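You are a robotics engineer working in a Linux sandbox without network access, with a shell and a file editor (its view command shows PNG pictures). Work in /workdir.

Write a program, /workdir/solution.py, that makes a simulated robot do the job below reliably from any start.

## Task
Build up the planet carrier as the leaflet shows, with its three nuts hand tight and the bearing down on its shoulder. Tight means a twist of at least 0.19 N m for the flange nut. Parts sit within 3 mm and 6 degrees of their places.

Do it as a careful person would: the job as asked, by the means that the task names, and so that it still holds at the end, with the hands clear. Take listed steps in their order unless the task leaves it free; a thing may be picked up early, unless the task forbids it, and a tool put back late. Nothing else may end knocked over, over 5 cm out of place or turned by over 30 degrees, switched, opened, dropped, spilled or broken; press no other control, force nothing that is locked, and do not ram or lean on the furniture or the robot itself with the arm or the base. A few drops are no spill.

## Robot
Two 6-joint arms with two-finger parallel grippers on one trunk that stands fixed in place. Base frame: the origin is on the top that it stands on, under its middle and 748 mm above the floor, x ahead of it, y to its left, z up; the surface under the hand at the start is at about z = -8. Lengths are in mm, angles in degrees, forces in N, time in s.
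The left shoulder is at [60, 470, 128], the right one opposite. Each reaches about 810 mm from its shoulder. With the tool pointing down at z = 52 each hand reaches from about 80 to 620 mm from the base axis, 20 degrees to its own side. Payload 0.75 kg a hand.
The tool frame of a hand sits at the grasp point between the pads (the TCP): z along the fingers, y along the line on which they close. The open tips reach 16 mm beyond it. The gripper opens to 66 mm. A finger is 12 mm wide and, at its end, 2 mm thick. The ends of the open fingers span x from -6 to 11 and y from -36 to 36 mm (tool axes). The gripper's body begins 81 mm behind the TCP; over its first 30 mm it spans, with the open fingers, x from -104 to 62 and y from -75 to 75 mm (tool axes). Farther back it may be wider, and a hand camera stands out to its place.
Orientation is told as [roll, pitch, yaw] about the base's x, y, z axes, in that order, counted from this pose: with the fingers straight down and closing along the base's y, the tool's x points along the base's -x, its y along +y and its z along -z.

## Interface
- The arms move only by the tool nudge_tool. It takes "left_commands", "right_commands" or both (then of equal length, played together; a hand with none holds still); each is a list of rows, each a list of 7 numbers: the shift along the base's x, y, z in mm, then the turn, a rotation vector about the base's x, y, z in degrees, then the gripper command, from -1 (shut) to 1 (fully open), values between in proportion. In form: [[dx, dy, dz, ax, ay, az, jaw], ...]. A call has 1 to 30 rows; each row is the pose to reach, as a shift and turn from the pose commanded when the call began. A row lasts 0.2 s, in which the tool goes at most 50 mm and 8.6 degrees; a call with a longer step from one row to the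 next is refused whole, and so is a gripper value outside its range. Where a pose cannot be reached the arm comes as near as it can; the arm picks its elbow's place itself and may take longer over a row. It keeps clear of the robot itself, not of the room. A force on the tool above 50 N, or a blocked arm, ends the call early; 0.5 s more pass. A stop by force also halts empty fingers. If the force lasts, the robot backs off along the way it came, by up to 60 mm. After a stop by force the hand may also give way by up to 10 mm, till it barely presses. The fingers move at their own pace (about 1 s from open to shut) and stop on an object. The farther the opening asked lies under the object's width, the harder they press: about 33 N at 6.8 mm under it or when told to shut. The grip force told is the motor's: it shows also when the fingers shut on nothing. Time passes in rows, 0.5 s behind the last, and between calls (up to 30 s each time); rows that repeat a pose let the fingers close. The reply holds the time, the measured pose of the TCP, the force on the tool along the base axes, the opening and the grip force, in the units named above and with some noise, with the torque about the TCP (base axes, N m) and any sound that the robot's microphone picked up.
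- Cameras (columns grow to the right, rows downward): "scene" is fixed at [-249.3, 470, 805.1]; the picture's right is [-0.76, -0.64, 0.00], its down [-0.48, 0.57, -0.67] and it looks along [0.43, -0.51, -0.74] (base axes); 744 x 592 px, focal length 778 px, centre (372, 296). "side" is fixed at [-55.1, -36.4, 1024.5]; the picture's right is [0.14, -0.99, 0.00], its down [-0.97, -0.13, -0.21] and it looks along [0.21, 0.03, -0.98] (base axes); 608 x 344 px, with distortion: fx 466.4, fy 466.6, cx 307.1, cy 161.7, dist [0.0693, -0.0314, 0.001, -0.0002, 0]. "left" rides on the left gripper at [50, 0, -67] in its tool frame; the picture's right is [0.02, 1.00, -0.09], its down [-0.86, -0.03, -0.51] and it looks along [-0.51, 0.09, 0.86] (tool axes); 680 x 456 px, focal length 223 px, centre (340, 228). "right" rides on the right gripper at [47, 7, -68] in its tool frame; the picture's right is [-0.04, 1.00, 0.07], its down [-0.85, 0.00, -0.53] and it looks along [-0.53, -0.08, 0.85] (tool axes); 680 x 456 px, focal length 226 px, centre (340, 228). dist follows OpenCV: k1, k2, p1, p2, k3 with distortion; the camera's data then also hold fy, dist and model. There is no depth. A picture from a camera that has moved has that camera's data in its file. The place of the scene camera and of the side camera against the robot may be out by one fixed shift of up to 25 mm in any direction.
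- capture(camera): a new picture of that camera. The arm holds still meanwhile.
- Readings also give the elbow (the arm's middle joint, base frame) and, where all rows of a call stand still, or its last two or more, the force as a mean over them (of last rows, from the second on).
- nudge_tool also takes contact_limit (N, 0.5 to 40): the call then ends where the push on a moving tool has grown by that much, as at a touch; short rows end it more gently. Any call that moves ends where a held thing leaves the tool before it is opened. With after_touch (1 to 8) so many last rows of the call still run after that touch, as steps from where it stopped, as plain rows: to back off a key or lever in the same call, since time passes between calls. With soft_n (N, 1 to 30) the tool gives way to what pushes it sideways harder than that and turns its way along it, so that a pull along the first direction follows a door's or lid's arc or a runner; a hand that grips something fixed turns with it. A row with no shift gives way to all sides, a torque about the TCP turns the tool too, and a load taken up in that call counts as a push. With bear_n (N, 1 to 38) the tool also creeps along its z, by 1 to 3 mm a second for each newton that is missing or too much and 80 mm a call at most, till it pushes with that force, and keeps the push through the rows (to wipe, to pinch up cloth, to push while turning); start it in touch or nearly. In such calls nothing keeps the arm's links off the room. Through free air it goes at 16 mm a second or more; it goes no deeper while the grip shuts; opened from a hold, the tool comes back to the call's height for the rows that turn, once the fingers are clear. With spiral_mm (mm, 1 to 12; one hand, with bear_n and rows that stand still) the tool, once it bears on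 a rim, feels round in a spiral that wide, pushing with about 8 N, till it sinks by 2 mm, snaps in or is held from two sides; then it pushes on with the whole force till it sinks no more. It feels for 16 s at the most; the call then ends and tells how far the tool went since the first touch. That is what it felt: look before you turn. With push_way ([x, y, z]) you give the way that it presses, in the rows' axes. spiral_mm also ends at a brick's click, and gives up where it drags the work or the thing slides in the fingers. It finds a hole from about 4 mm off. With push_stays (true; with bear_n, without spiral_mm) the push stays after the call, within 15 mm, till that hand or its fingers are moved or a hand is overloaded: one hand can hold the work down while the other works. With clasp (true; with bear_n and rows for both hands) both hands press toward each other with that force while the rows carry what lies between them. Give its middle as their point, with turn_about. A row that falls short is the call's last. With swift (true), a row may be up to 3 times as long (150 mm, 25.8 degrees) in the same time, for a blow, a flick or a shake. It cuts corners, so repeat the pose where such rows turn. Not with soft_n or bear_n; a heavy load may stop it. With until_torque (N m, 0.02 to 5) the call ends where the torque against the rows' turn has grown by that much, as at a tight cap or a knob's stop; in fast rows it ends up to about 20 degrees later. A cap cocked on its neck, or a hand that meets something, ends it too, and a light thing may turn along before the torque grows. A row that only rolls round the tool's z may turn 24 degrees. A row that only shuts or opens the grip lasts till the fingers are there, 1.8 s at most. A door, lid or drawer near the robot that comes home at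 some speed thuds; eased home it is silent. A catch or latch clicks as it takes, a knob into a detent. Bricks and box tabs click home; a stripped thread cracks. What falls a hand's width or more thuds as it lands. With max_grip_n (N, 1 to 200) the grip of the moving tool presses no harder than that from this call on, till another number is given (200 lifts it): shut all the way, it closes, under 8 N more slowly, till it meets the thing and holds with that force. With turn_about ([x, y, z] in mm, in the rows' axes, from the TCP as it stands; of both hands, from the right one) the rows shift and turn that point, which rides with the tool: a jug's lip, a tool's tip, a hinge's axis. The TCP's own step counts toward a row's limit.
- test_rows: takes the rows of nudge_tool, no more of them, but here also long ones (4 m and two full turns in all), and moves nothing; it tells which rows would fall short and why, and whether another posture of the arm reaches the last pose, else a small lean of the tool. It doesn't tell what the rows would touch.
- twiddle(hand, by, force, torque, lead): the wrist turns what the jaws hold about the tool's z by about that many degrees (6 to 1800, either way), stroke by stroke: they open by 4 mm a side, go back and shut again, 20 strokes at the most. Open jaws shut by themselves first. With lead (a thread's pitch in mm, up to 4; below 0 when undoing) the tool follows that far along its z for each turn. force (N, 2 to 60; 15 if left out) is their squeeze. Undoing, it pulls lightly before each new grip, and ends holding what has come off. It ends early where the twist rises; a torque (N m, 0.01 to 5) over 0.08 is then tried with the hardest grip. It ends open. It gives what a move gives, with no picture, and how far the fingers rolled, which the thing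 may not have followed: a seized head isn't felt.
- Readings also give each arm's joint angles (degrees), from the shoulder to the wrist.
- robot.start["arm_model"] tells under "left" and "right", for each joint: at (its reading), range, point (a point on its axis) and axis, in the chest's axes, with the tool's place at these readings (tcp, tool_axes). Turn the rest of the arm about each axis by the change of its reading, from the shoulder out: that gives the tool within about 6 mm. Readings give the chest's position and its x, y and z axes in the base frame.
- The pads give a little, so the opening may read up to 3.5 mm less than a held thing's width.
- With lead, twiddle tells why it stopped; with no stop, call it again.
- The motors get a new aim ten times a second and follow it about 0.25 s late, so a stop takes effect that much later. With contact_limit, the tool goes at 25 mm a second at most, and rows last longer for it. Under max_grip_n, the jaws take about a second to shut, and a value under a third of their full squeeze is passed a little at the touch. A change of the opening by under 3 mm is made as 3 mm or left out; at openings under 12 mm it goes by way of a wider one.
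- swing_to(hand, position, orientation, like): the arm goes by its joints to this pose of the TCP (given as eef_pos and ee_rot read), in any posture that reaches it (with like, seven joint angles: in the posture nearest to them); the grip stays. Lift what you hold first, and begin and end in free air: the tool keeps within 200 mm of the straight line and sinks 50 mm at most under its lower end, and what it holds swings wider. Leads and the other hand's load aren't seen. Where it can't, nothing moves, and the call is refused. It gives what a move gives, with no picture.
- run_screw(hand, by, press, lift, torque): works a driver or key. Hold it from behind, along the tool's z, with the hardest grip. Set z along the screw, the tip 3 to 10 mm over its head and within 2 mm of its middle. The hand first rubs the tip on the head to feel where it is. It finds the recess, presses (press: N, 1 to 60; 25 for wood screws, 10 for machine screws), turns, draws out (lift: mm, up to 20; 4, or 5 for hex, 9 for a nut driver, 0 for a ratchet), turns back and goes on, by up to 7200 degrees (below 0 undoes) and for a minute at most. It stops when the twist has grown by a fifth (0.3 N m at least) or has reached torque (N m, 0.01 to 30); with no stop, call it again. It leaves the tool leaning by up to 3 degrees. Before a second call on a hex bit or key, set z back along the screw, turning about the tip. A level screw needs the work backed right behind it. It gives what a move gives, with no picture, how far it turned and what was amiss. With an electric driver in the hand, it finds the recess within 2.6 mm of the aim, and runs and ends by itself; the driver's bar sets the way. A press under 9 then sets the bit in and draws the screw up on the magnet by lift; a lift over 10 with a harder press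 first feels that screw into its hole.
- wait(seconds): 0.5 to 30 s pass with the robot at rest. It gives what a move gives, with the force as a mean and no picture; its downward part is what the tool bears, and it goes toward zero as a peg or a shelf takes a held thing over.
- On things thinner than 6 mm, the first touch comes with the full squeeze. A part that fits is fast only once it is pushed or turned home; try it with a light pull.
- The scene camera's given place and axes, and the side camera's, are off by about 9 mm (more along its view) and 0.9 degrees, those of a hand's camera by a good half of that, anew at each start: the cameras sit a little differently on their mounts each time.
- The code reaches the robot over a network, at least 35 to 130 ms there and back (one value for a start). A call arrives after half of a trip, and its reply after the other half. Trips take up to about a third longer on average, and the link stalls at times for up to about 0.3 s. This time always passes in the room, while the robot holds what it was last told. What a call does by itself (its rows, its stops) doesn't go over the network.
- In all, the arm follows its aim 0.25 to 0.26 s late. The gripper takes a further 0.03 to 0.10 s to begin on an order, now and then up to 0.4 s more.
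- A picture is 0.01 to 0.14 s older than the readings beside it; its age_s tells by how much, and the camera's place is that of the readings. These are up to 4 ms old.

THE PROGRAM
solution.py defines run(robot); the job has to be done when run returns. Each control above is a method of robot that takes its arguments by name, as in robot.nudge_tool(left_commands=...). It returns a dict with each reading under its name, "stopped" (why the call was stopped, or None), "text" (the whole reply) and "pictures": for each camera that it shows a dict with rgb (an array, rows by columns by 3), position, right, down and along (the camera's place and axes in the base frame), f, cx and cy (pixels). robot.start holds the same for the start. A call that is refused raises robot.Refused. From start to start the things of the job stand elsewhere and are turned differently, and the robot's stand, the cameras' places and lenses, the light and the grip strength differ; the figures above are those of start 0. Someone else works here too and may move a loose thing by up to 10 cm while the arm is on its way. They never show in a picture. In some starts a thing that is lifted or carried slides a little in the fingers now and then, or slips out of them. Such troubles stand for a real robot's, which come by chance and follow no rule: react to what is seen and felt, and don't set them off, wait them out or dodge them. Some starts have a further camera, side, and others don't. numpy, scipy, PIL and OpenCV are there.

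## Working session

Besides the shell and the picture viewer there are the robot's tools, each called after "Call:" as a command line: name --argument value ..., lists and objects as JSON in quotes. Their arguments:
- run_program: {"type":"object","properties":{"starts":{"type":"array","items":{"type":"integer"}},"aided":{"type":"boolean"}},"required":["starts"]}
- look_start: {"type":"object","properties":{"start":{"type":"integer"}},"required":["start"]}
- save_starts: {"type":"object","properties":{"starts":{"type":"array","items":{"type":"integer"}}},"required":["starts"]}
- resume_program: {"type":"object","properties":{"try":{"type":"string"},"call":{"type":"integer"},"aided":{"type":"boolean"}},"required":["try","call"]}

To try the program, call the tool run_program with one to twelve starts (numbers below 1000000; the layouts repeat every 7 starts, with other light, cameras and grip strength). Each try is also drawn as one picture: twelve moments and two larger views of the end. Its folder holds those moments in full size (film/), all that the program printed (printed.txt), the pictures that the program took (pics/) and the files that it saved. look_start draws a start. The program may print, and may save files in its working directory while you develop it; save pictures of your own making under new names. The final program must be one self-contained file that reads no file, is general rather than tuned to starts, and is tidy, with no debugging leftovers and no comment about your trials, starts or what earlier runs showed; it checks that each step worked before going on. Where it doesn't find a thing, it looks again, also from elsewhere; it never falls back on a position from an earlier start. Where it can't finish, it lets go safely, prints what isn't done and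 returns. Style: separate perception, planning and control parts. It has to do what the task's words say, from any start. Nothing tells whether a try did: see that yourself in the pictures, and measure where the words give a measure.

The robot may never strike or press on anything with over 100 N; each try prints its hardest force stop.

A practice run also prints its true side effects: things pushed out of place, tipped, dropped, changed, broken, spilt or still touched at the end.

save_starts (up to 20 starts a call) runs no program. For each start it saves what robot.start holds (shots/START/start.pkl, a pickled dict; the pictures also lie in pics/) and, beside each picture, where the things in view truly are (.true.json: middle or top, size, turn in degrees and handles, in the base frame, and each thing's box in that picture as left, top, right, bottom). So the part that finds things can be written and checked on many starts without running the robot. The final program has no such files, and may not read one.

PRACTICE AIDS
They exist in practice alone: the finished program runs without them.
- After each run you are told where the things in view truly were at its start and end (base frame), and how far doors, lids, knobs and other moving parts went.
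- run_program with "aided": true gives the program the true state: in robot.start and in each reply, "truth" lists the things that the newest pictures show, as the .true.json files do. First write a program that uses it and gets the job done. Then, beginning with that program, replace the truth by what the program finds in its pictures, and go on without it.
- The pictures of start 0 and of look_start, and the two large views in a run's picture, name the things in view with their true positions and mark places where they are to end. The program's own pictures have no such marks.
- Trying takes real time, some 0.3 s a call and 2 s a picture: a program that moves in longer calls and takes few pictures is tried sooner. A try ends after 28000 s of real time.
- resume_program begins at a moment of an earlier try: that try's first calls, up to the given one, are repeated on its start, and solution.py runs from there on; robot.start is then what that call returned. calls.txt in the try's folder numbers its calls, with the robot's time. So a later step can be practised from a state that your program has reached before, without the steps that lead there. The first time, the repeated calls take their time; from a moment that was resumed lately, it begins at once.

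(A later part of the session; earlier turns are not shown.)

```bash
cd /workdir && wc -l src/* dev/*.py && cat src/00_head.py src/10_shapes.py
```

```text
   116 src/00_head.py
   274 src/10_shapes.py
   144 src/20_kin.py
   269 src/30_vision.py
   336 src/40_scene.py
   372 src/50_plan.py
   289 src/60_arm.py
   370 src/70_job.py
    11 dev/data.py
    41 dev/dev.py
    29 dev/drop.py
    28 dev/e1.py
    29 dev/e2.py
    31 dev/e3.py
    22 dev/e4.py
     9 dev/ed.py
    25 dev/job.py
  2141 dev/lib.py
    33 dev/m1.py
    43 dev/m2.py
    19 dev/m3.py
    17 dev/m4.py
    12 dev/m5.py
    29 dev/m6.py
    34 dev/m7.py
    12 dev/mont.py
    12 dev/names.py
    72 dev/off.py
    51 dev/pk.py
     9 dev/res.py
   105 dev/v0.py
    37 dev/xbase.py
    17 dev/xkin.py
  5038 total
"""Builds up the planet carrier: pins, bushes, gears, cover, bearing and nuts.

The file has these parts: geometry, the parts' shapes, kinematics, perception, planning, control
and the job itself.  Lengths are in mm and angles in radians unless a name says otherwise.
"""
import copy
import functools
import itertools
from typing import NamedTuple

import cv2
import numpy as np

DEG = np.pi / 180
HANDS = ("left", "right")
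UP = np.array([0.0, 0.0, 1.0])


class Failure(Exception):
    """A step did not work, but may if it is tried again."""


class Stuck(Exception):
    """The job can't be finished."""


# ==================================================================================================
# Geometry
# ==================================================================================================

def rotation(vector):
    return cv2.Rodrigues(np.asarray(vector, float))[0]


def rotation_vector(matrix):
    return cv2.Rodrigues(np.asarray(matrix, float))[0].ravel()


def unit(vector):
    return vector / np.linalg.norm(vector, axis=-1, keepdims=True)


def heading(angle):
    return np.array([np.cos(angle), np.sin(angle), 0.0])


def azimuth(vector):
    return np.arctan2(vector[1], vector[0])


def wrap(angle, period=2 * np.pi):
    return (angle + period / 2) % period - period / 2


def apart(a, b):
    """Distance as seen from above."""
    return np.linalg.norm((np.asarray(a) - b)[..., :2], axis=-1)


def box_points(xs, ys, zs):
    return np.array(list(itertools.product(xs, ys, zs)), float)


def best_index(values):
    return np.unravel_index(values.argmax(), values.shape)


def swing(axes, pivots, point):
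    """Shift of `point` and turn (6 rows) for a unit turn about each axis through its pivot."""
    return np.vstack([np.cross(axes, point - pivots).T, np.transpose(axes)])


def slide(directions):
    """Shift and turn (6 rows) for a unit shift along each direction."""
    return np.vstack([np.transpose(directions), np.zeros((3, len(directions)))])


class Pose:
    """A rigid placement: rotation matrix R and position p."""

    def __init__(self, R, p):
        self.R = np.array(R, float)
        self.p = np.array(p, float)

    @staticmethod
    def upright(p, yaw=0.0):
        return Pose(rotation(UP * yaw), p)

    def __matmul__(self, other):
        return Pose(self.R @ other.R, self.apply(other.p))

    def apply(self, points):
        return np.asarray(points, float) @ self.R.T + self.p

    def inverse(self):
        return Pose(self.R.T, -self.R.T @ self.p)

    def shifted(self, shift):
        return Pose(self.R, self.p + shift)

    def stepped(self, step):
        """Shifted by step[:3] and turned about its own origin by step[3:]."""
        return Pose(rotation(step[3:]) @ self.R, self.p + step[:3])

    def step_to(self, other):
        return np.r_[other.p - self.p, rotation_vector(other.R @ self.R.T)]

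    @property
    def yaw(self):
        return azimuth(self.R[:, 0])

    @property
    def tilt(self):
        return np.arccos(np.clip(self.R[2, 2], -1, 1))


# ==================================================================================================
# Shapes of the parts and of the gripper
# ==================================================================================================

PLATE_TOP = 13.1
POST_TOP = 38.6
STUD_TOP = 60.8
FLANGE_TOP = 2.5
COVER_TOP = 5.0
SHOULDER_TOP = 20.3
TEETH = 23


def ring(radius, z, count, centre=(0.0, 0.0)):
    """Points and tangents of a level circle."""
    angle = (np.arange(count) + 0.5) * 2 * np.pi / count
    outward = np.c_[np.cos(angle), np.sin(angle), np.zeros(count)]
    return np.r_[centre, z] + radius * outward, np.cross(UP, outward)


def polygon(radii, degrees, z, fractions):
    """Points and tangents of a level polygon whose corners are given in polar form."""
    corners = np.c_[radii * np.cos(degrees * DEG), radii * np.sin(degrees * DEG), z + 0 * degrees]
    sides = np.roll(corners, -1, axis=0) - corners
    return (np.vstack([corners + sides * f for f in fractions]),
            np.vstack([unit(sides)] * len(fractions)))


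def teeth(z):
    degrees = np.add.outer(np.arange(TEETH) * 360 / TEETH, [-4.8, -3.9, -1.6, 1.6, 3.9, 4.8])
    return polygon(np.tile([20.6, 23.0, 25.0, 25.0, 23.0, 20.6], TEETH), degrees.ravel(), z, [0.5])


def ridges(radius, count, heights):
    """Points and tangents of upright edges that stand evenly around the axis."""
    points = [radius * heading(2 * np.pi * i / count) + UP * z for i in range(count) for z in heights]
    return np.array(points), np.tile(UP, (len(points), 1))


def three(radius, degrees):
    return [radius * heading((degrees + 120 * i) * DEG)[:2] for i in range(3)]


PIN_PLACES = three(41.35, 0)
STUD_PLACES = three(52.37, 60)


class Shape:
    """A kind of part at nominal size, with its origin in the middle of its foot.

    rims:      its sharp edges, as points with tangents
    underside: further edges that show only from the side or from below
    solids:    upright cylinders (x, y, radius, bottom, top) that make up its body
    bore:      the radius of the hole along its axis
    marks:     rings (radius, height, weight) by which it is spotted; a negative weight means teeth
    pinches:   widths and heights at which the pads can take it; the first serves for mounting
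    rests:     each tilt in degrees at which it can rest, and up to which tilt it falls into that
    period:    the turn after which it looks the same, None if it is round
    """

    def __init__(self, name, rims, solids, marks, pinches, rests, underside=(), bore=0.0,
                 period=None, smooth=True):
        self.name, self.rims, self.underside, self.marks = name, rims, underside, marks
        self.pinches, self.rests, self.bore, self.period = pinches, rests, bore, period
        self.width, self.pinch = pinches[0][0], UP * pinches[0][1]
        self.solids = np.array(solids, float)
        self.walls = [s for s in self.solids if smooth and s[4] - s[3] > 14]
        self.radius = self.solids[:, 2].max()
        self.height = self.solids[:, 4].max()
        self.skin = np.vstack([
            ring(r, z, 2 + int(r * 1.2), (x, y))[0] for x, y, radius, bottom, top in self.solids
            for r in np.linspace(bore, radius, 2 + int((radius - bore) / 6))
            for z in np.linspace(bottom, top, 2 + int((top - bottom) / 5) * (r == radius))])

    def settling(self, tilt):
        """The tilt at which the part comes to rest if let go at this one, and how far it falls."""
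        if max(self.rests.values()) == 90:
            tilt = min(tilt, 180 - tilt)
        rest = next((rest for rest, limit in self.rests.items() if tilt <= limit), 180)
        return rest, abs(tilt - rest)

    def spun(self):
        """This shape with its edges strewn around the axis, so that its turn doesn't matter."""
        def strewn(curve):
            turns = np.array([rotation(UP * 2.4 * i) for i in range(len(curve[0]))])
            return tuple(np.einsum("ijk,ik->ij", turns, vectors) for vectors in curve)

        spun = copy.copy(self)
        spun.rims, spun.underside = list(map(strewn, self.rims)), list(map(strewn, self.underside))
        return spun

    def joined(self, other, place):
        """This shape with another one mounted on it; edges that turn with that one are left out."""
        whole = copy.copy(self)
        if other.period in (None, self.period):
            whole.rims = self.rims + [(points + place, tangents) for points, tangents in other.rims]
        whole.solids = np.vstack([self.solids, other.solids + np.r_[place[:2], 0, [place[2]] * 2]])
        whole.height = whole.solids[:, 4].max()
        whole.bore = self.bore if np.any(place[:2]) else 0.0
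        return whole

    def outline(self, eye):
        """Points and tangents of the rims and of the walls' silhouettes as seen from `eye`."""
        sideways = unit(eye)[2] < 0.55
        curves, count = (self.rims + list(self.underside), 16) if sideways else (list(self.rims), 8)
        for x, y, radius, bottom, top in self.walls:
            toward = eye[:2] - (x, y)
            if np.hypot(*toward) < 1.5 * radius:
                continue
            levels = np.outer(bottom + (top - bottom) * np.linspace(0.1, 0.9, count), UP)
            for side in (1, -1):
                angle = azimuth(toward) + side * np.arccos(radius / np.hypot(*toward))
                curves.append((levels + (x, y, 0) + radius * heading(angle), np.tile(UP, (count, 1))))
        return np.vstack([c[0] for c in curves]), np.vstack([c[1] for c in curves])

    def hides(self, points, eye, margin):
        """Which points lie behind or inside the body, grown by `margin`, as seen from `eye`."""
        x, y, radius, bottom, top = self.solids.T
        ray = eye - points
        rise = np.where(np.abs(ray[:, 2:]) < 1e-6, 1e-6, ray[:, 2:])
        low = np.clip((bottom - margin - points[:, 2:]) / rise, 0, 1)
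        high = np.clip((top + margin - points[:, 2:]) / rise, 0, 1)
        first, last = np.minimum(low, high), np.maximum(low, high)
        dx, dy = x - points[:, :1], y - points[:, 1:2]
        run = ray[:, :1] ** 2 + ray[:, 1:2] ** 2 + 1e-9
        nearest = np.clip((dx * ray[:, :1] + dy * ray[:, 1:2]) / run, first, last)
        miss = np.hypot(dx - nearest * ray[:, :1], dy - nearest * ray[:, 1:2])
        return ((last > first) & (miss < radius + margin)).any(axis=1)


CARRIER = Shape(
    "carrier",
    rims=[ring(66, PLATE_TOP, 120), ring(66, 0, 120), ring(12.45, PLATE_TOP, 32)]
    + [ring(8.62, PLATE_TOP, 24, c) for c in PIN_PLACES]
    + [ring(r, z, n, c) for c in STUD_PLACES
       for r, z, n in ((9.96, PLATE_TOP, 24), (9.96, POST_TOP, 24), (4.22, STUD_TOP, 16))],
    solids=[(0, 0, 66, 0, PLATE_TOP)]
    + [(*c, 9.96, PLATE_TOP, POST_TOP) for c in STUD_PLACES]
    + [(*c, 5.15, POST_TOP, STUD_TOP) for c in STUD_PLACES],
    marks=[(66, PLATE_TOP, 2), (12.45, PLATE_TOP, 1)],
    pinches=[(132, 7)], rests={0: 0}, bore=12.45, period=120 * DEG)
COVER = Shape(
    "cover",
    rims=[ring(65.18, COVER_TOP, 120), ring(65.18, 0, 120), ring(15.85, COVER_TOP, 36),
          ring(15.85, SHOULDER_TOP, 36), ring(12.6, 37.3, 36)]
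    + [ring(8.39, COVER_TOP, 24, c) for c in PIN_PLACES]
    + [ring(5.39, COVER_TOP, 20, c) for c in STUD_PLACES],
    solids=[(0, 0, 65.18, 0, COVER_TOP), (0, 0, 15.85, COVER_TOP, SHOULDER_TOP),
            (0, 0, 12.4, SHOULDER_TOP, 37.3)],
    marks=[(65.18, COVER_TOP, 2), (12.4, 37.3, 1)],
    pinches=[(25, 30)], rests={0: 50}, period=120 * DEG)
PIN = Shape(
    "pin",
    rims=[ring(7.95, 41.6, 24), ring(6.85, 43, 24), ring(7.95, 1.2, 24)],
    underside=[ring(6.85, 0, 24)],
    solids=[(0, 0, 7.95, 0, 41.6), (0, 0, 6.85, 41.6, 43)],
    marks=[(7.5, 42.2, 1)],
    pinches=[(16, 28), (16, 35), (16, 15), (16, 8)], rests={0: 10, 90: 90})
BUSH = Shape(
    "bush",
    rims=[ring(10.9, 24, 32), ring(8.1, 24, 24), ring(16, FLANGE_TOP, 40)],
    underside=[ring(16, 0, 40), ring(8.6, 0, 24)],
    solids=[(0, 0, 16, 0, FLANGE_TOP), (0, 0, 10.9, FLANGE_TOP, 24)],
    marks=[(10.6, 24, 1), (7.8, 24, 1), (16.1, FLANGE_TOP, 1)],
    pinches=[(21.5, 12), (21.5, 18), (32, 5)], rests={0: 42, 104: 128, 180: 180}, bore=8.1)
GEAR = Shape(
    "gear",
    rims=[ring(11.7, 22.3, 48), teeth(22.3)],
    underside=[ring(11.7, 0, 48), teeth(0), ridges(25, TEETH, (3, 7, 11, 15, 19))],
    solids=[(0, 0, 25, 0, 22.3)],
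    marks=[(11.3, 22, 1), (22.6, 22, -1)],
    pinches=[(50, 11), (50, 18)], rests={0: 50, 90: 90}, bore=11.2, period=2 * np.pi / TEETH,
    smooth=False)
BEARING = Shape(
    "bearing",
    rims=[ring(r, 11.75, 40) for r in (23.37, 19.98, 16.09, 12.46)] + [ring(23.37, 0, 40)],
    underside=[ring(r, 0, 40) for r in (19.98, 16.09, 12.46)],
    solids=[(0, 0, 23.37, 0, 11.75)],
    marks=[(r, 11.75, 1) for r in (23.37, 19.98, 16.09, 12.46)],
    pinches=[(47, 8)], rests={0: 55, 90: 90}, bore=12.46)
NUT = Shape(
    "nut",
    rims=[ring(5, 13, 20), ring(11, 1.5, 32),
          polygon(10.1, np.arange(6) * 60, 13, [0.2, 0.4, 0.6, 0.8])],
    underside=[ring(11, 0, 32), ring(5.3, 0, 20), ridges(10.1, 6, (3, 5, 7, 9, 11))],
    solids=[(0, 0, 11, 0, 1.5), (0, 0, 10.1, 1.5, 13)],
    marks=[(4.9, 13, 1), (9.3, 13, 1), (11, 1.5, 0.5)],
    pinches=[(17, 9), (21.5, 8)], rests={0: 45, 101: 116, 180: 180}, bore=4.9, period=60 * DEG)

KIT = {COVER: 1, BEARING: 1, GEAR: 3, BUSH: 3, NUT: 3, PIN: 3}


class Fitting(NamedTuple):
    """One step of the leaflet, at nominal size."""
    shape: Shape
    places: list  # where on the carrier these parts go
    entry: float  # height of the part's foot when it meets its counterpart
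    seat: float  # height of its foot when it is home
    face: tuple  # the opening and the height at which fingertips can press it home


LEAFLET = [Fitting(PIN, PIN_PLACES, 14, 2, (0, 43)),
           Fitting(BUSH, PIN_PLACES, 45, 14, (26, 3)),
           Fitting(GEAR, PIN_PLACES, 39, 17, (32, 22)),
           Fitting(COVER, [(0, 0)], 61, 40, (28, 22)),
           Fitting(NUT, STUD_PLACES, 61, 46.3, (19, 1.5)),
           Fitting(BEARING, [(0, 0)], 79, 62, (30, 12))]

# Columns (x, y, radius, top) around the mast between the arms.
MAST = np.array([(0, 0, 56, 62), (0, 0, 52, 86), (0, 0, 40, 135), (-15, 0, 34, 175),
                 (-34, 0, 34, 220), (-58, 0, 36, 275), (-85, 0, 38, 340)], float)

# One finger's silhouette in the hand's own camera, in tool axes, y counted from its pad.
FINGER = np.array([(22, 70, -52), (18, 50, -30), (14, 27, -21), (13.9, 11.59, -10),
                   (8.89, 0.37, 15.1), (8.89, 0, 15.1), (-1.26, 0, 15.1), (-21.35, 5.62, -40),
                   (-43.3, 11.75, -100), (-43.3, 150, -100), (22, 150, -52)], float)
FINGER_EDGES = ((3, 4, 14), (5, 6, 5), (6, 7, 20))


def fingers(opening):
    return [(FINGER + (0, opening / 2, 0)) * (1, side, 1) for side in (1, -1)]


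class Part:
    """One part: its shape, its pose and the kit's size against the nominal one."""

    def __init__(self, shape, pose, scale):
        self.shape, self.pose, self.scale = shape, pose, scale

    def at(self, pose):
        return Part(self.shape, pose, self.scale)

    def local(self, points):
        return self.pose.inverse().apply(points) / self.scale

    def point(self, local):
        return self.pose.apply(np.multiply(local, self.scale))

    def hides(self, points, eye, margin):
        return self.shape.hides(self.local(points), self.local(eye), margin)

    def columns(self):
        """Upright columns (x, y, radius, top) that hold its solids."""
        x, y, radius, bottom, top = self.shape.solids.T
        columns = np.vstack([np.insert(self.point(np.c_[x, y, z]), 2, radius * self.scale, axis=1)
                             for z in np.linspace(top, bottom, 1 if self.is_upright else 4)])
        columns[:, 3] += columns[:, 2] * np.sin(self.pose.tilt)
        return columns

    @property
    def skin(self):
        return self.point(self.shape.skin)

    @property
    def middle(self):
        return self.point(UP * self.shape.height / 2)

    @property
    def is_upright(self):
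        return self.pose.tilt < 3 * DEG

    @property
    def radius(self):
        return self.shape.radius * self.scale

    @property
    def height(self):
        return self.shape.height * self.scale

    @property
    def width(self):
        return self.shape.width * self.scale
```

```bash
cd /workdir && cat src/20_kin.py src/30_vision.py
```

```text
# ==================================================================================================
# Kinematics
# ==================================================================================================

MOVING_JOINTS = [0, 1, 3, 4, 5, 6]
FINGERS_DOWN = np.diag([-1.0, 1.0, -1.0])


def tool_pose(position, yaw, lean=0.0, roll=0.0):
    """The tool pointing down; a positive lean turns its camera's view downward."""
    turn = rotation(UP * yaw) @ rotation((0, lean, 0)) @ rotation((roll, 0, 0))
    return Pose(turn @ FINGERS_DOWN, position)


def read_tool(reply, hand):
    roll, pitch, yaw = np.radians(reply[hand + "_ee_rot"])
    return tool_pose(reply[hand + "_eef_pos"], yaw, pitch, roll)


def told_angles(tool):
    """Roll, pitch and yaw in degrees, as the robot tells them."""
    turn = tool.R @ FINGERS_DOWN
    return np.degrees([np.arctan2(turn[2, 1], turn[2, 2]), -np.arcsin(turn[2, 0]),
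                       azimuth(turn[:, 0])]).tolist()


def read_camera(picture):
    axes = np.column_stack([picture["right"], picture["down"], picture["along"]])
    return Pose(rotation(rotation_vector(axes)), picture["position"])


class Chain:
    """One arm: where its motors say that the tool is, and where it truly is.

    `errors` holds the difference: six joint zeros, the base's shift and turn, three link lengths,
    and the camera's shift and turn on the tool.
    """

    ERROR_SPREAD = np.repeat([0.4 * DEG, 2.5 * DEG, 3.0, 0.3 * DEG, 0.5, 5.0, 0.4 * DEG], 3)

    def __init__(self, model, chest):
        self.axes = unit(np.array(model["axis"])[MOVING_JOINTS])
        self.pivots = np.array(model["point"])[MOVING_JOINTS] + chest
        self.rest = np.radians(model["at"])[MOVING_JOINTS]
        self.limits = np.radians(model["range"])[MOVING_JOINTS]
        self.rest_tool = Pose(rotation(rotation_vector(np.transpose(model["tool_axes"]))),
                              np.add(model["tcp"], chest))
        self.shoulder = self.pivots[1]
        self.errors = np.zeros(len(self.ERROR_SPREAD))
        self.told_mount = None

    def _links(self, q):
        placed, axes, pivots = Pose.upright((0, 0, 0)), [], []
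        for axis, pivot, angle in zip(self.axes, self.pivots, q - self.rest):
            axes.append(placed.R @ axis)
            pivots.append(placed.apply(pivot))
            turn = rotation(axis * angle)
            placed = placed @ Pose(turn, pivot - turn @ pivot)
        return placed @ self.rest_tool, np.array(axes), np.array(pivots)

    @staticmethod
    def _link_ways(tool, pivots):
        return unit(np.array([pivots[2] - pivots[1], pivots[4] - pivots[2], tool.p - pivots[4]]))

    def told_tool(self, q):
        return self._links(q)[0]

    def tool(self, q):
        tool, _, pivots = self._links(q + self.errors[:6])
        turn = rotation(self.errors[9:12])
        base = Pose(turn, self.errors[6:9] + self.shoulder - turn @ self.shoulder)
        return base @ tool.shifted(self.errors[12:15] @ self._link_ways(tool, pivots))

    def mount(self):
        return self.told_mount.stepped(self.errors[15:])

    def camera(self, q):
        return self.tool(q) @ self.mount()

    def jacobian(self, q, point):
        _, axes, pivots = self._links(q + self.errors[:6])
        return swing(axes, pivots + self.errors[6:9], point)

    def error_jacobian(self, q):
        """How the camera shifts and turns with each of the errors."""
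        tool, axes, pivots = self._links(q + self.errors[:6])
        eye = tool.apply(self.mount().p)
        return np.hstack([swing(axes, pivots, eye), slide(np.eye(3)),
                          swing(np.eye(3), self.shoulder, eye), slide(self._link_ways(tool, pivots)),
                          slide(tool.R.T), swing(tool.R.T, eye, eye)])

    def joints_of(self, told, angles):
        """Joint angles, sharpened by the tool's pose as read."""
        tool, axes, pivots = self._links(angles)
        weight = np.repeat([1.0, 1 / DEG], 3)
        rows = np.vstack([swing(axes, pivots, tool.p) * weight[:, None], np.eye(6) / DEG])
        wanted = np.r_[tool.step_to(told) * weight, np.zeros(6)]
        return angles + np.linalg.lstsq(rows, wanted, rcond=None)[0]

    def solve(self, goal, seed=None):
        """Joint angles that truly put the tool at `goal`, or None if there are none."""
        q = self._first_guess(goal) if seed is None else seed.copy()
        for _ in range(25):
            tool = self.tool(q)
            miss = tool.step_to(goal)
            if np.abs(miss[:3]).max() < 0.02 and np.abs(miss[3:]).max() < 0.01 * DEG:
                within = (q > self.limits[:, 0] + 3 * DEG) & (q < self.limits[:, 1] - 3 * DEG)
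                return q if within.all() else None
            step = np.linalg.lstsq(self.jacobian(q, tool.p), miss, rcond=None)[0]
            q = q + step / max(1.0, np.abs(step).max() / 0.4)
            q[5] = wrap(q[5])
        return None

    def path(self, q, waypoints, stride):
        """Joint angles along straight lines through the waypoints; None if one is out of reach."""
        path = []
        for goal in waypoints:
            start, end = self.tool(q), self.solve(goal)
            if end is None:
                return None
            spun = (end - q)[[0, 5]] @ np.sign(self._links(q)[1][[0, 5], 2])
            spun += wrap(goal.yaw - start.yaw - spun)
            tipped = rotation_vector(rotation(-UP * spun) @ goal.R @ start.R.T)
            count = 1 + int(max(np.linalg.norm(goal.p - start.p) / stride,
                                np.linalg.norm(tipped + UP * spun) / (7.5 * DEG)))
            for share in np.arange(1, count) / count:
                pose = Pose(rotation(UP * spun * share) @ rotation(tipped * share) @ start.R,
                            start.p + share * (goal.p - start.p))
                blend = q + share * (end - q)
                on_line = self.solve(pose, blend)
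                path.append(blend if on_line is None else on_line)
            path.append(end)
            q = end
        return path

    def _first_guess(self, goal):
        q = np.radians([0.0, 10.0, 100.0, 0.0, 70.0, 0.0])
        swung = azimuth(goal.p - self.shoulder) - azimuth(self.told_tool(q).p - self.shoulder)
        q[0] = wrap(swung) * self.axes[0, 2]
        tool, axes, _ = self._links(q)
        q[5] = wrap(goal.yaw - tool.yaw) * np.sign(axes[5, 2])
        return q


# ==================================================================================================
# Perception: edges in the hands' pictures
# ==================================================================================================

OPPONENT_COLOURS = np.float32([[0.33, 0.34, 0.33], [1, -1, 0], [0.5, 0.5, -1]])
FAINT_EDGE = 0.04
STEP = np.float32(1 / 4096)  # of images that are kept as 16-bit integers


def sample(image, pixels):
    """The image at an array of pixel positions."""
    grid = pixels.reshape(len(pixels), -1, 2).astype(np.float32)
    values = cv2.remap(image, grid[..., 0], grid[..., 1], cv2.INTER_LINEAR,
                       borderMode=cv2.BORDER_REPLICATE)
    return values.reshape(pixels.shape[:-1] + image.shape[2:])


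def edge_field(image):
    """Each pixel's edge direction as a vector at the doubled angle, of length 1 where clear."""
    gx, gy = cv2.Sobel(image, cv2.CV_32F, 1, 0) / 8, cv2.Sobel(image, cv2.CV_32F, 0, 1) / 8
    xx, yy, xy = (np.einsum("ijk,ijk->ij", a, b) for a, b in ((gx, gx), (gy, gy), (gx, gy)))
    return np.dstack([xx - yy, 2 * xy]) / (xx + yy + (0.75 * FAINT_EDGE) ** 2)[..., None]


def doubled(normals):
    x, y = normals[..., 0], normals[..., 1]
    return np.stack([x * x - y * y, 2 * x * y], axis=-1)


class View:
    """A picture from a hand's camera, with the joint angles at which it was taken."""

    def __init__(self, picture, chain, q, opening):
        self.chain, self.q, self.opening = chain, q, opening
        self.focal = picture["f"]
        self.centre = np.array([picture["cx"], picture["cy"]]) - 0.5
        smooth = cv2.GaussianBlur(np.asarray(picture["rgb"], np.float32), (0, 0), 0.6)
        image = cv2.transform(np.log(smooth + 20), OPPONENT_COLOURS)
        self.tool, self.camera = chain.tool(q), chain.camera(q)
        covered = np.zeros(image.shape[:2], np.uint8)
        for finger in fingers(opening):
            corners = np.clip(self.project(finger, chain.mount()), -20000, 20000)
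            cv2.fillPoly(covered, [np.round(corners).astype(np.int32)], 1)
        covered[[0, -1]] = covered[:, [0, -1]] = 1
        self.free = 1 - cv2.dilate(covered, np.ones((7, 7), np.uint8))
        field = cv2.GaussianBlur(edge_field(image), (0, 0), 1) * self.free[..., None]
        self.image, self.field = np.int16(image / STEP), np.int16(field / STEP)

    def project(self, points, camera=None):
        seen = (camera or self.camera).inverse().apply(points)
        return self.centre + self.focal * seen[..., :2] / np.maximum(seen[..., 2:], 0.1)

    def normals(self, points, tangents, camera=None):
        along = self.project(points + 0.1 * tangents, camera) - self.project(points, camera)
        return unit(np.c_[-along[:, 1], along[:, 0]] + 1e-12)

    def gradient(self, points, normals, camera=None):
        """Pixels that each edge point moves along its normal per mm of shift."""
        camera = camera or self.camera
        seen = camera.inverse().apply(points)
        depthwise = -(normals * seen[:, :2]).sum(axis=1) / seen[:, 2]
        return (self.focal / seen[:, 2:] * np.c_[normals, depthwise]) @ camera.R.T

    def faces(self, part):
        """Whether the part lies in the picture and steeply enough below the camera."""
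        pixel = self.project(part.pose.p)
        inside = (np.abs(pixel - self.centre) < self.centre + part.radius).all()
        return inside and unit(self.camera.p - part.pose.p)[2] > 0.6

    def edges_of(self, part, others=()):
        """The part's edge points that this view shows, and their normals in the picture."""
        eye = self.camera.p
        points, tangents = part.shape.outline(part.local(eye))
        points, tangents = part.point(points), tangents @ part.pose.R.T
        shown = (sample(self.free, self.project(points)) > 0) & ~part.hides(points, eye, -0.05)
        for other in others:
            if other is not part and apart(other.pose.p, part.pose.p) < 160:
                shown &= ~other.hides(points, eye, 1.0)
        return points[shown], self.normals(points[shown], tangents[shown])

    def without(self, parts):
        """This view, blind to the edges that the given parts account for."""
        view = copy.copy(self)
        view.free = self.free.copy()
        for part in filter(self.faces, parts):
            points, normals = self.edges_of(part, parts)
            along = 2.5 * normals[:, ::-1] * (-1, 1)
            strokes = self.project(points)[:, None] + np.stack([along, -along], axis=1)
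            cv2.polylines(view.free, list(np.round(strokes).astype(np.int32)), False, 0, 3)
        view.field = self.field * view.free[..., None]
        return view

    def glimpse(self, points, shifts):
        """The edge field at the points, for each of the shifts."""
        seen = (np.float32(self.camera.inverse().apply(points)).T[:, None]
                + np.float32(shifts @ self.camera.R).T[..., None])
        x, y = np.float32(self.centre)[:, None, None] + seen[:2] * (np.float32(self.focal) / seen[2])
        return cv2.remap(self.field, x, y, cv2.INTER_LINEAR) * STEP

    def _profiles(self, pixels, normals, reach):
        steps = np.arange(-reach - 0.5, reach + 0.51, 0.5)
        line = pixels[:, None] + normals[:, None] * steps[:, None]
        aside = 0.6 * np.c_[-normals[:, 1], normals[:, 0]][:, None]
        one, two = sample(self.image, line + aside) * STEP, sample(self.image, line - aside) * STEP
        mean = (one + two) / 2
        across = np.linalg.norm(mean[:, 2:] - mean[:, :-2], axis=2)
        return steps[1:-1], across, np.linalg.norm(one - two, axis=2)[:, 1:-1] / 1.2

    def nearest_edges(self, pixels, normals, spread):
        """How far along each normal the picture has an edge, and how much that counts."""
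        steps, across, along = self._profiles(pixels, normals, np.ceil(2 * spread + 1))
        clear = np.maximum(across - along, 0)[:, 1:-1]
        clear *= (across[:, 1:-1] >= across[:, 2:]) & (across[:, 1:-1] > across[:, :-2])
        best = (clear * np.exp(-0.5 * (steps[1:-1] / (1.5 * spread)) ** 2)).argmax(axis=1)
        rows = np.arange(len(best))
        before, peak, after = (across[rows, best + i] for i in range(3))
        between = np.clip((after - before) / np.maximum(2 * peak - before - after, 1e-6), -1, 1)
        offset, strength = steps[best + 1] + 0.25 * between, clear[rows, best] ** 2
        return offset, strength / (strength + FAINT_EDGE ** 2) / (1 + (offset / spread) ** 2)

    def evidence(self, part, others=()):
        """For each shown edge point: 1 if the picture has that edge, about 0 if not."""
        points, normals = self.edges_of(part, others)
        if len(points) < 8:
            return np.zeros(0)
        _, across, along = self._profiles(self.project(points), normals, 0.5)
        return ((across ** 2 - along ** 2) / (across ** 2 + along ** 2 + FAINT_EDGE ** 2)).mean(1)

    def match(self, part, others, spread):
        """Edge points, their gradients, the offsets to the picture's edges and the weights."""
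        points, normals = self.edges_of(part, others)
        if len(points) < 8:
            return None
        offset, weight = self.nearest_edges(self.project(points), normals, spread)
        crowding = np.minimum(1, 130 / np.linalg.norm(points - self.camera.p, axis=1))
        return points, self.gradient(points, normals), offset, weight * crowding

    def from_above(self, corner, size, z, pitch):
        """The edge field on the level plane z, with `pitch` mm a pixel, and where it is valid."""
        lens = np.array([[self.focal, 0, self.centre[0]], [0, self.focal, self.centre[1]], UP])
        origin = np.r_[corner, z] - self.camera.p
        warp = lens @ self.camera.R.T @ np.column_stack([(pitch, 0, 0), (0, pitch, 0), origin])
        flags = cv2.INTER_LINEAR | cv2.WARP_INVERSE_MAP
        plane = cv2.warpPerspective(self.image, warp, size, flags=flags) * STEP
        x, y = origin[0] + pitch * np.arange(size[0]), origin[1] + pitch * np.arange(size[1])
        steep = np.add.outer(y * y, x * x) < (1.2 * origin[2]) ** 2
        valid = np.float32(cv2.warpPerspective(self.free, warp, size, flags=flags) * steep)
        return edge_field(plane) * valid[..., None], valid


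# ==================================================================================================
# Perception: finding and measuring parts
# ==================================================================================================

ON_TABLE = np.array([30.0, 30.0, 0.3, 0.1 * DEG, 0.1 * DEG, 1.0])


def agreement(part, views, others=(), doubt=4):
    """How well the pictures bear out a part at its pose: about 0.6 if it is there, 0 if not.

    `doubt` is a number of edge points that count against it from the outset.
    """
    values = np.concatenate([view.evidence(part, others) for view in views] + [[]])
    return values.sum() / (len(values) + doubt)


def echoes(part, views, others, shifts, doubt=4):
    """Like `agreement`, but coarser and quick, for each of the shifts."""
    scores, count = np.zeros(len(shifts)), doubt
    for view in views:
        points, normals = view.edges_of(part, others)
        if len(points) >= 8:
            field = view.glimpse(points, shifts).reshape(len(shifts), -1)
            scores += field @ np.float32(doubled(normals)).ravel()
            count += len(points)
    return scores / count


def align(part, views, others, shifts, turns=(0.0,)):
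    """The part under that one of the shifts and turns about its axis which fits best."""
    poses = [part.pose @ Pose.upright((0, 0, 0), turn) for turn in turns]
    scores = np.array([echoes(part.at(pose), views, others, shifts) for pose in poses])
    i, j = best_index(scores - 1e-4 * np.linalg.norm(shifts, axis=1))
    return part.at(poses[i].shifted(shifts[j]))


def level_shifts(reach, pitch=1.0):
    steps = np.arange(-reach, reach + pitch / 2, pitch)
    return box_points(steps, steps, [0])


def all_turns(shape):
    if shape.period is None:
        return (0.0,)
    return np.arange(-shape.period / 2, shape.period / 2, max(1.1 / shape.radius, 2.5 * DEG))


def all_tilts(shape):
    """Turns that tip a shape every way that it may lie, and whether it needs a prop for that."""
    step = np.clip(4.5 / np.hypot(shape.radius, shape.height / 2) / DEG, 5, 15)
    propped = [tilt for tilt in np.arange(0, max(shape.rests.values()), step)
               if min(abs(tilt - rest) for rest in shape.rests) > step / 2]
    for tilt in list(shape.rests) + propped:
        count = 1 + int(360 * np.sin(tilt * DEG) / step)
        for way in np.arange(count) * 2 * np.pi / count:
            yield rotation(heading(way) * tilt * DEG), tilt in propped


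def fit(part, views, others=(), spread=ON_TABLE, expected=None, axes=np.eye(3),
        blurs=(2.0, 1.5, 1.0, 1.0)):
    """The part moved onto the pictures' edges, within `spread` (along `axes`) of `expected`."""
    expected = expected or part.pose
    basis = np.kron(np.eye(2), axes)
    prior = basis @ np.diag(np.asarray(spread) ** -2.0) @ basis.T
    for blur in blurs:
        normal, right = prior.copy(), prior @ part.pose.step_to(expected)
        for view in views:
            matched = view.match(part, others, blur)
            if matched:
                points, gradient, offset, weight = matched
                rows = np.c_[gradient, np.cross(points - part.pose.p, gradient)]
                normal += rows.T @ (rows * weight[:, None])
                right += rows.T @ (offset * weight)
        part = part.at(part.pose.stepped(np.linalg.solve(normal, right)))
    return part


def locate(part, views, others=(), reach=4.0):
    """A part, measured anew near where it was, and how well the pictures bear it out."""
    others = [other for other in others if other is not part]
    turns = all_turns(part.shape) if part.is_upright else (0.0,)
    part = fit(align(part, views, others, level_shifts(reach), turns), views, others)
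    return part, agreement(part, views, others)


def ring_response(view, shape, scale, table, corner, size, pitch):
    """For each place on the table: the weighted sum of how well the shape's marks show there."""
    response, shown = 0.0, 0.0
    total = sum(abs(weight) for _, _, weight in shape.marks)
    for height in {mark[1] for mark in shape.marks}:
        field, valid = view.from_above(corner, size, table + height * scale, pitch)
        marks = [(r * scale / pitch, w / total) for r, z, w in shape.marks if z == height]
        steps = np.arange(-int(max(marks)[0]) - 3, int(max(marks)[0]) + 4)
        offsets = np.stack(np.meshgrid(steps, steps), axis=-1) + 1e-9
        bands = [np.exp(-0.5 * ((np.linalg.norm(offsets, axis=2) - r) / 0.7) ** 2) for r, _ in marks]
        bands = np.float32(sum(w * band / band.sum() for band, (_, w) in zip(bands, marks)))
        kernel = np.float32(doubled(unit(offsets))) * bands[..., None]
        response += sum(cv2.filter2D(field[..., i], -1, kernel[..., i]) for i in (0, 1))
        shown += cv2.filter2D(valid, -1, np.abs(bands))
    return cv2.dilate(response, np.ones((3, 3), np.uint8)), shown


def spot(shape, views, scale, table, area, count, pitch=1.0):
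    """The `count` places in an area (x, y, x, y) where the shape most seems to stand."""
    margin = shape.radius * scale + 4
    corner = np.subtract(area[:2], margin)
    size = tuple(int(n) for n in (np.add(area[2:], margin) - corner) / pitch)
    response, shown = 0.0, 0.0
    for view in views:
        one, seen = ring_response(view, shape, scale, table, corner, size, pitch)
        response, shown = response + one, shown + seen
    score = cv2.GaussianBlur(response / (shown + 0.4), (0, 0), 0.8)
    rows, columns = np.nonzero((score >= cv2.dilate(score, np.ones((11, 11), np.uint8)))
                               & (score > 0.05))
    best = np.argsort(-score[rows, columns])[:count]
    return [Part(shape, Pose.upright(np.r_[corner + pitch * np.array([x, y]), table]), scale)
            for x, y in zip(columns[best], rows[best])]
```

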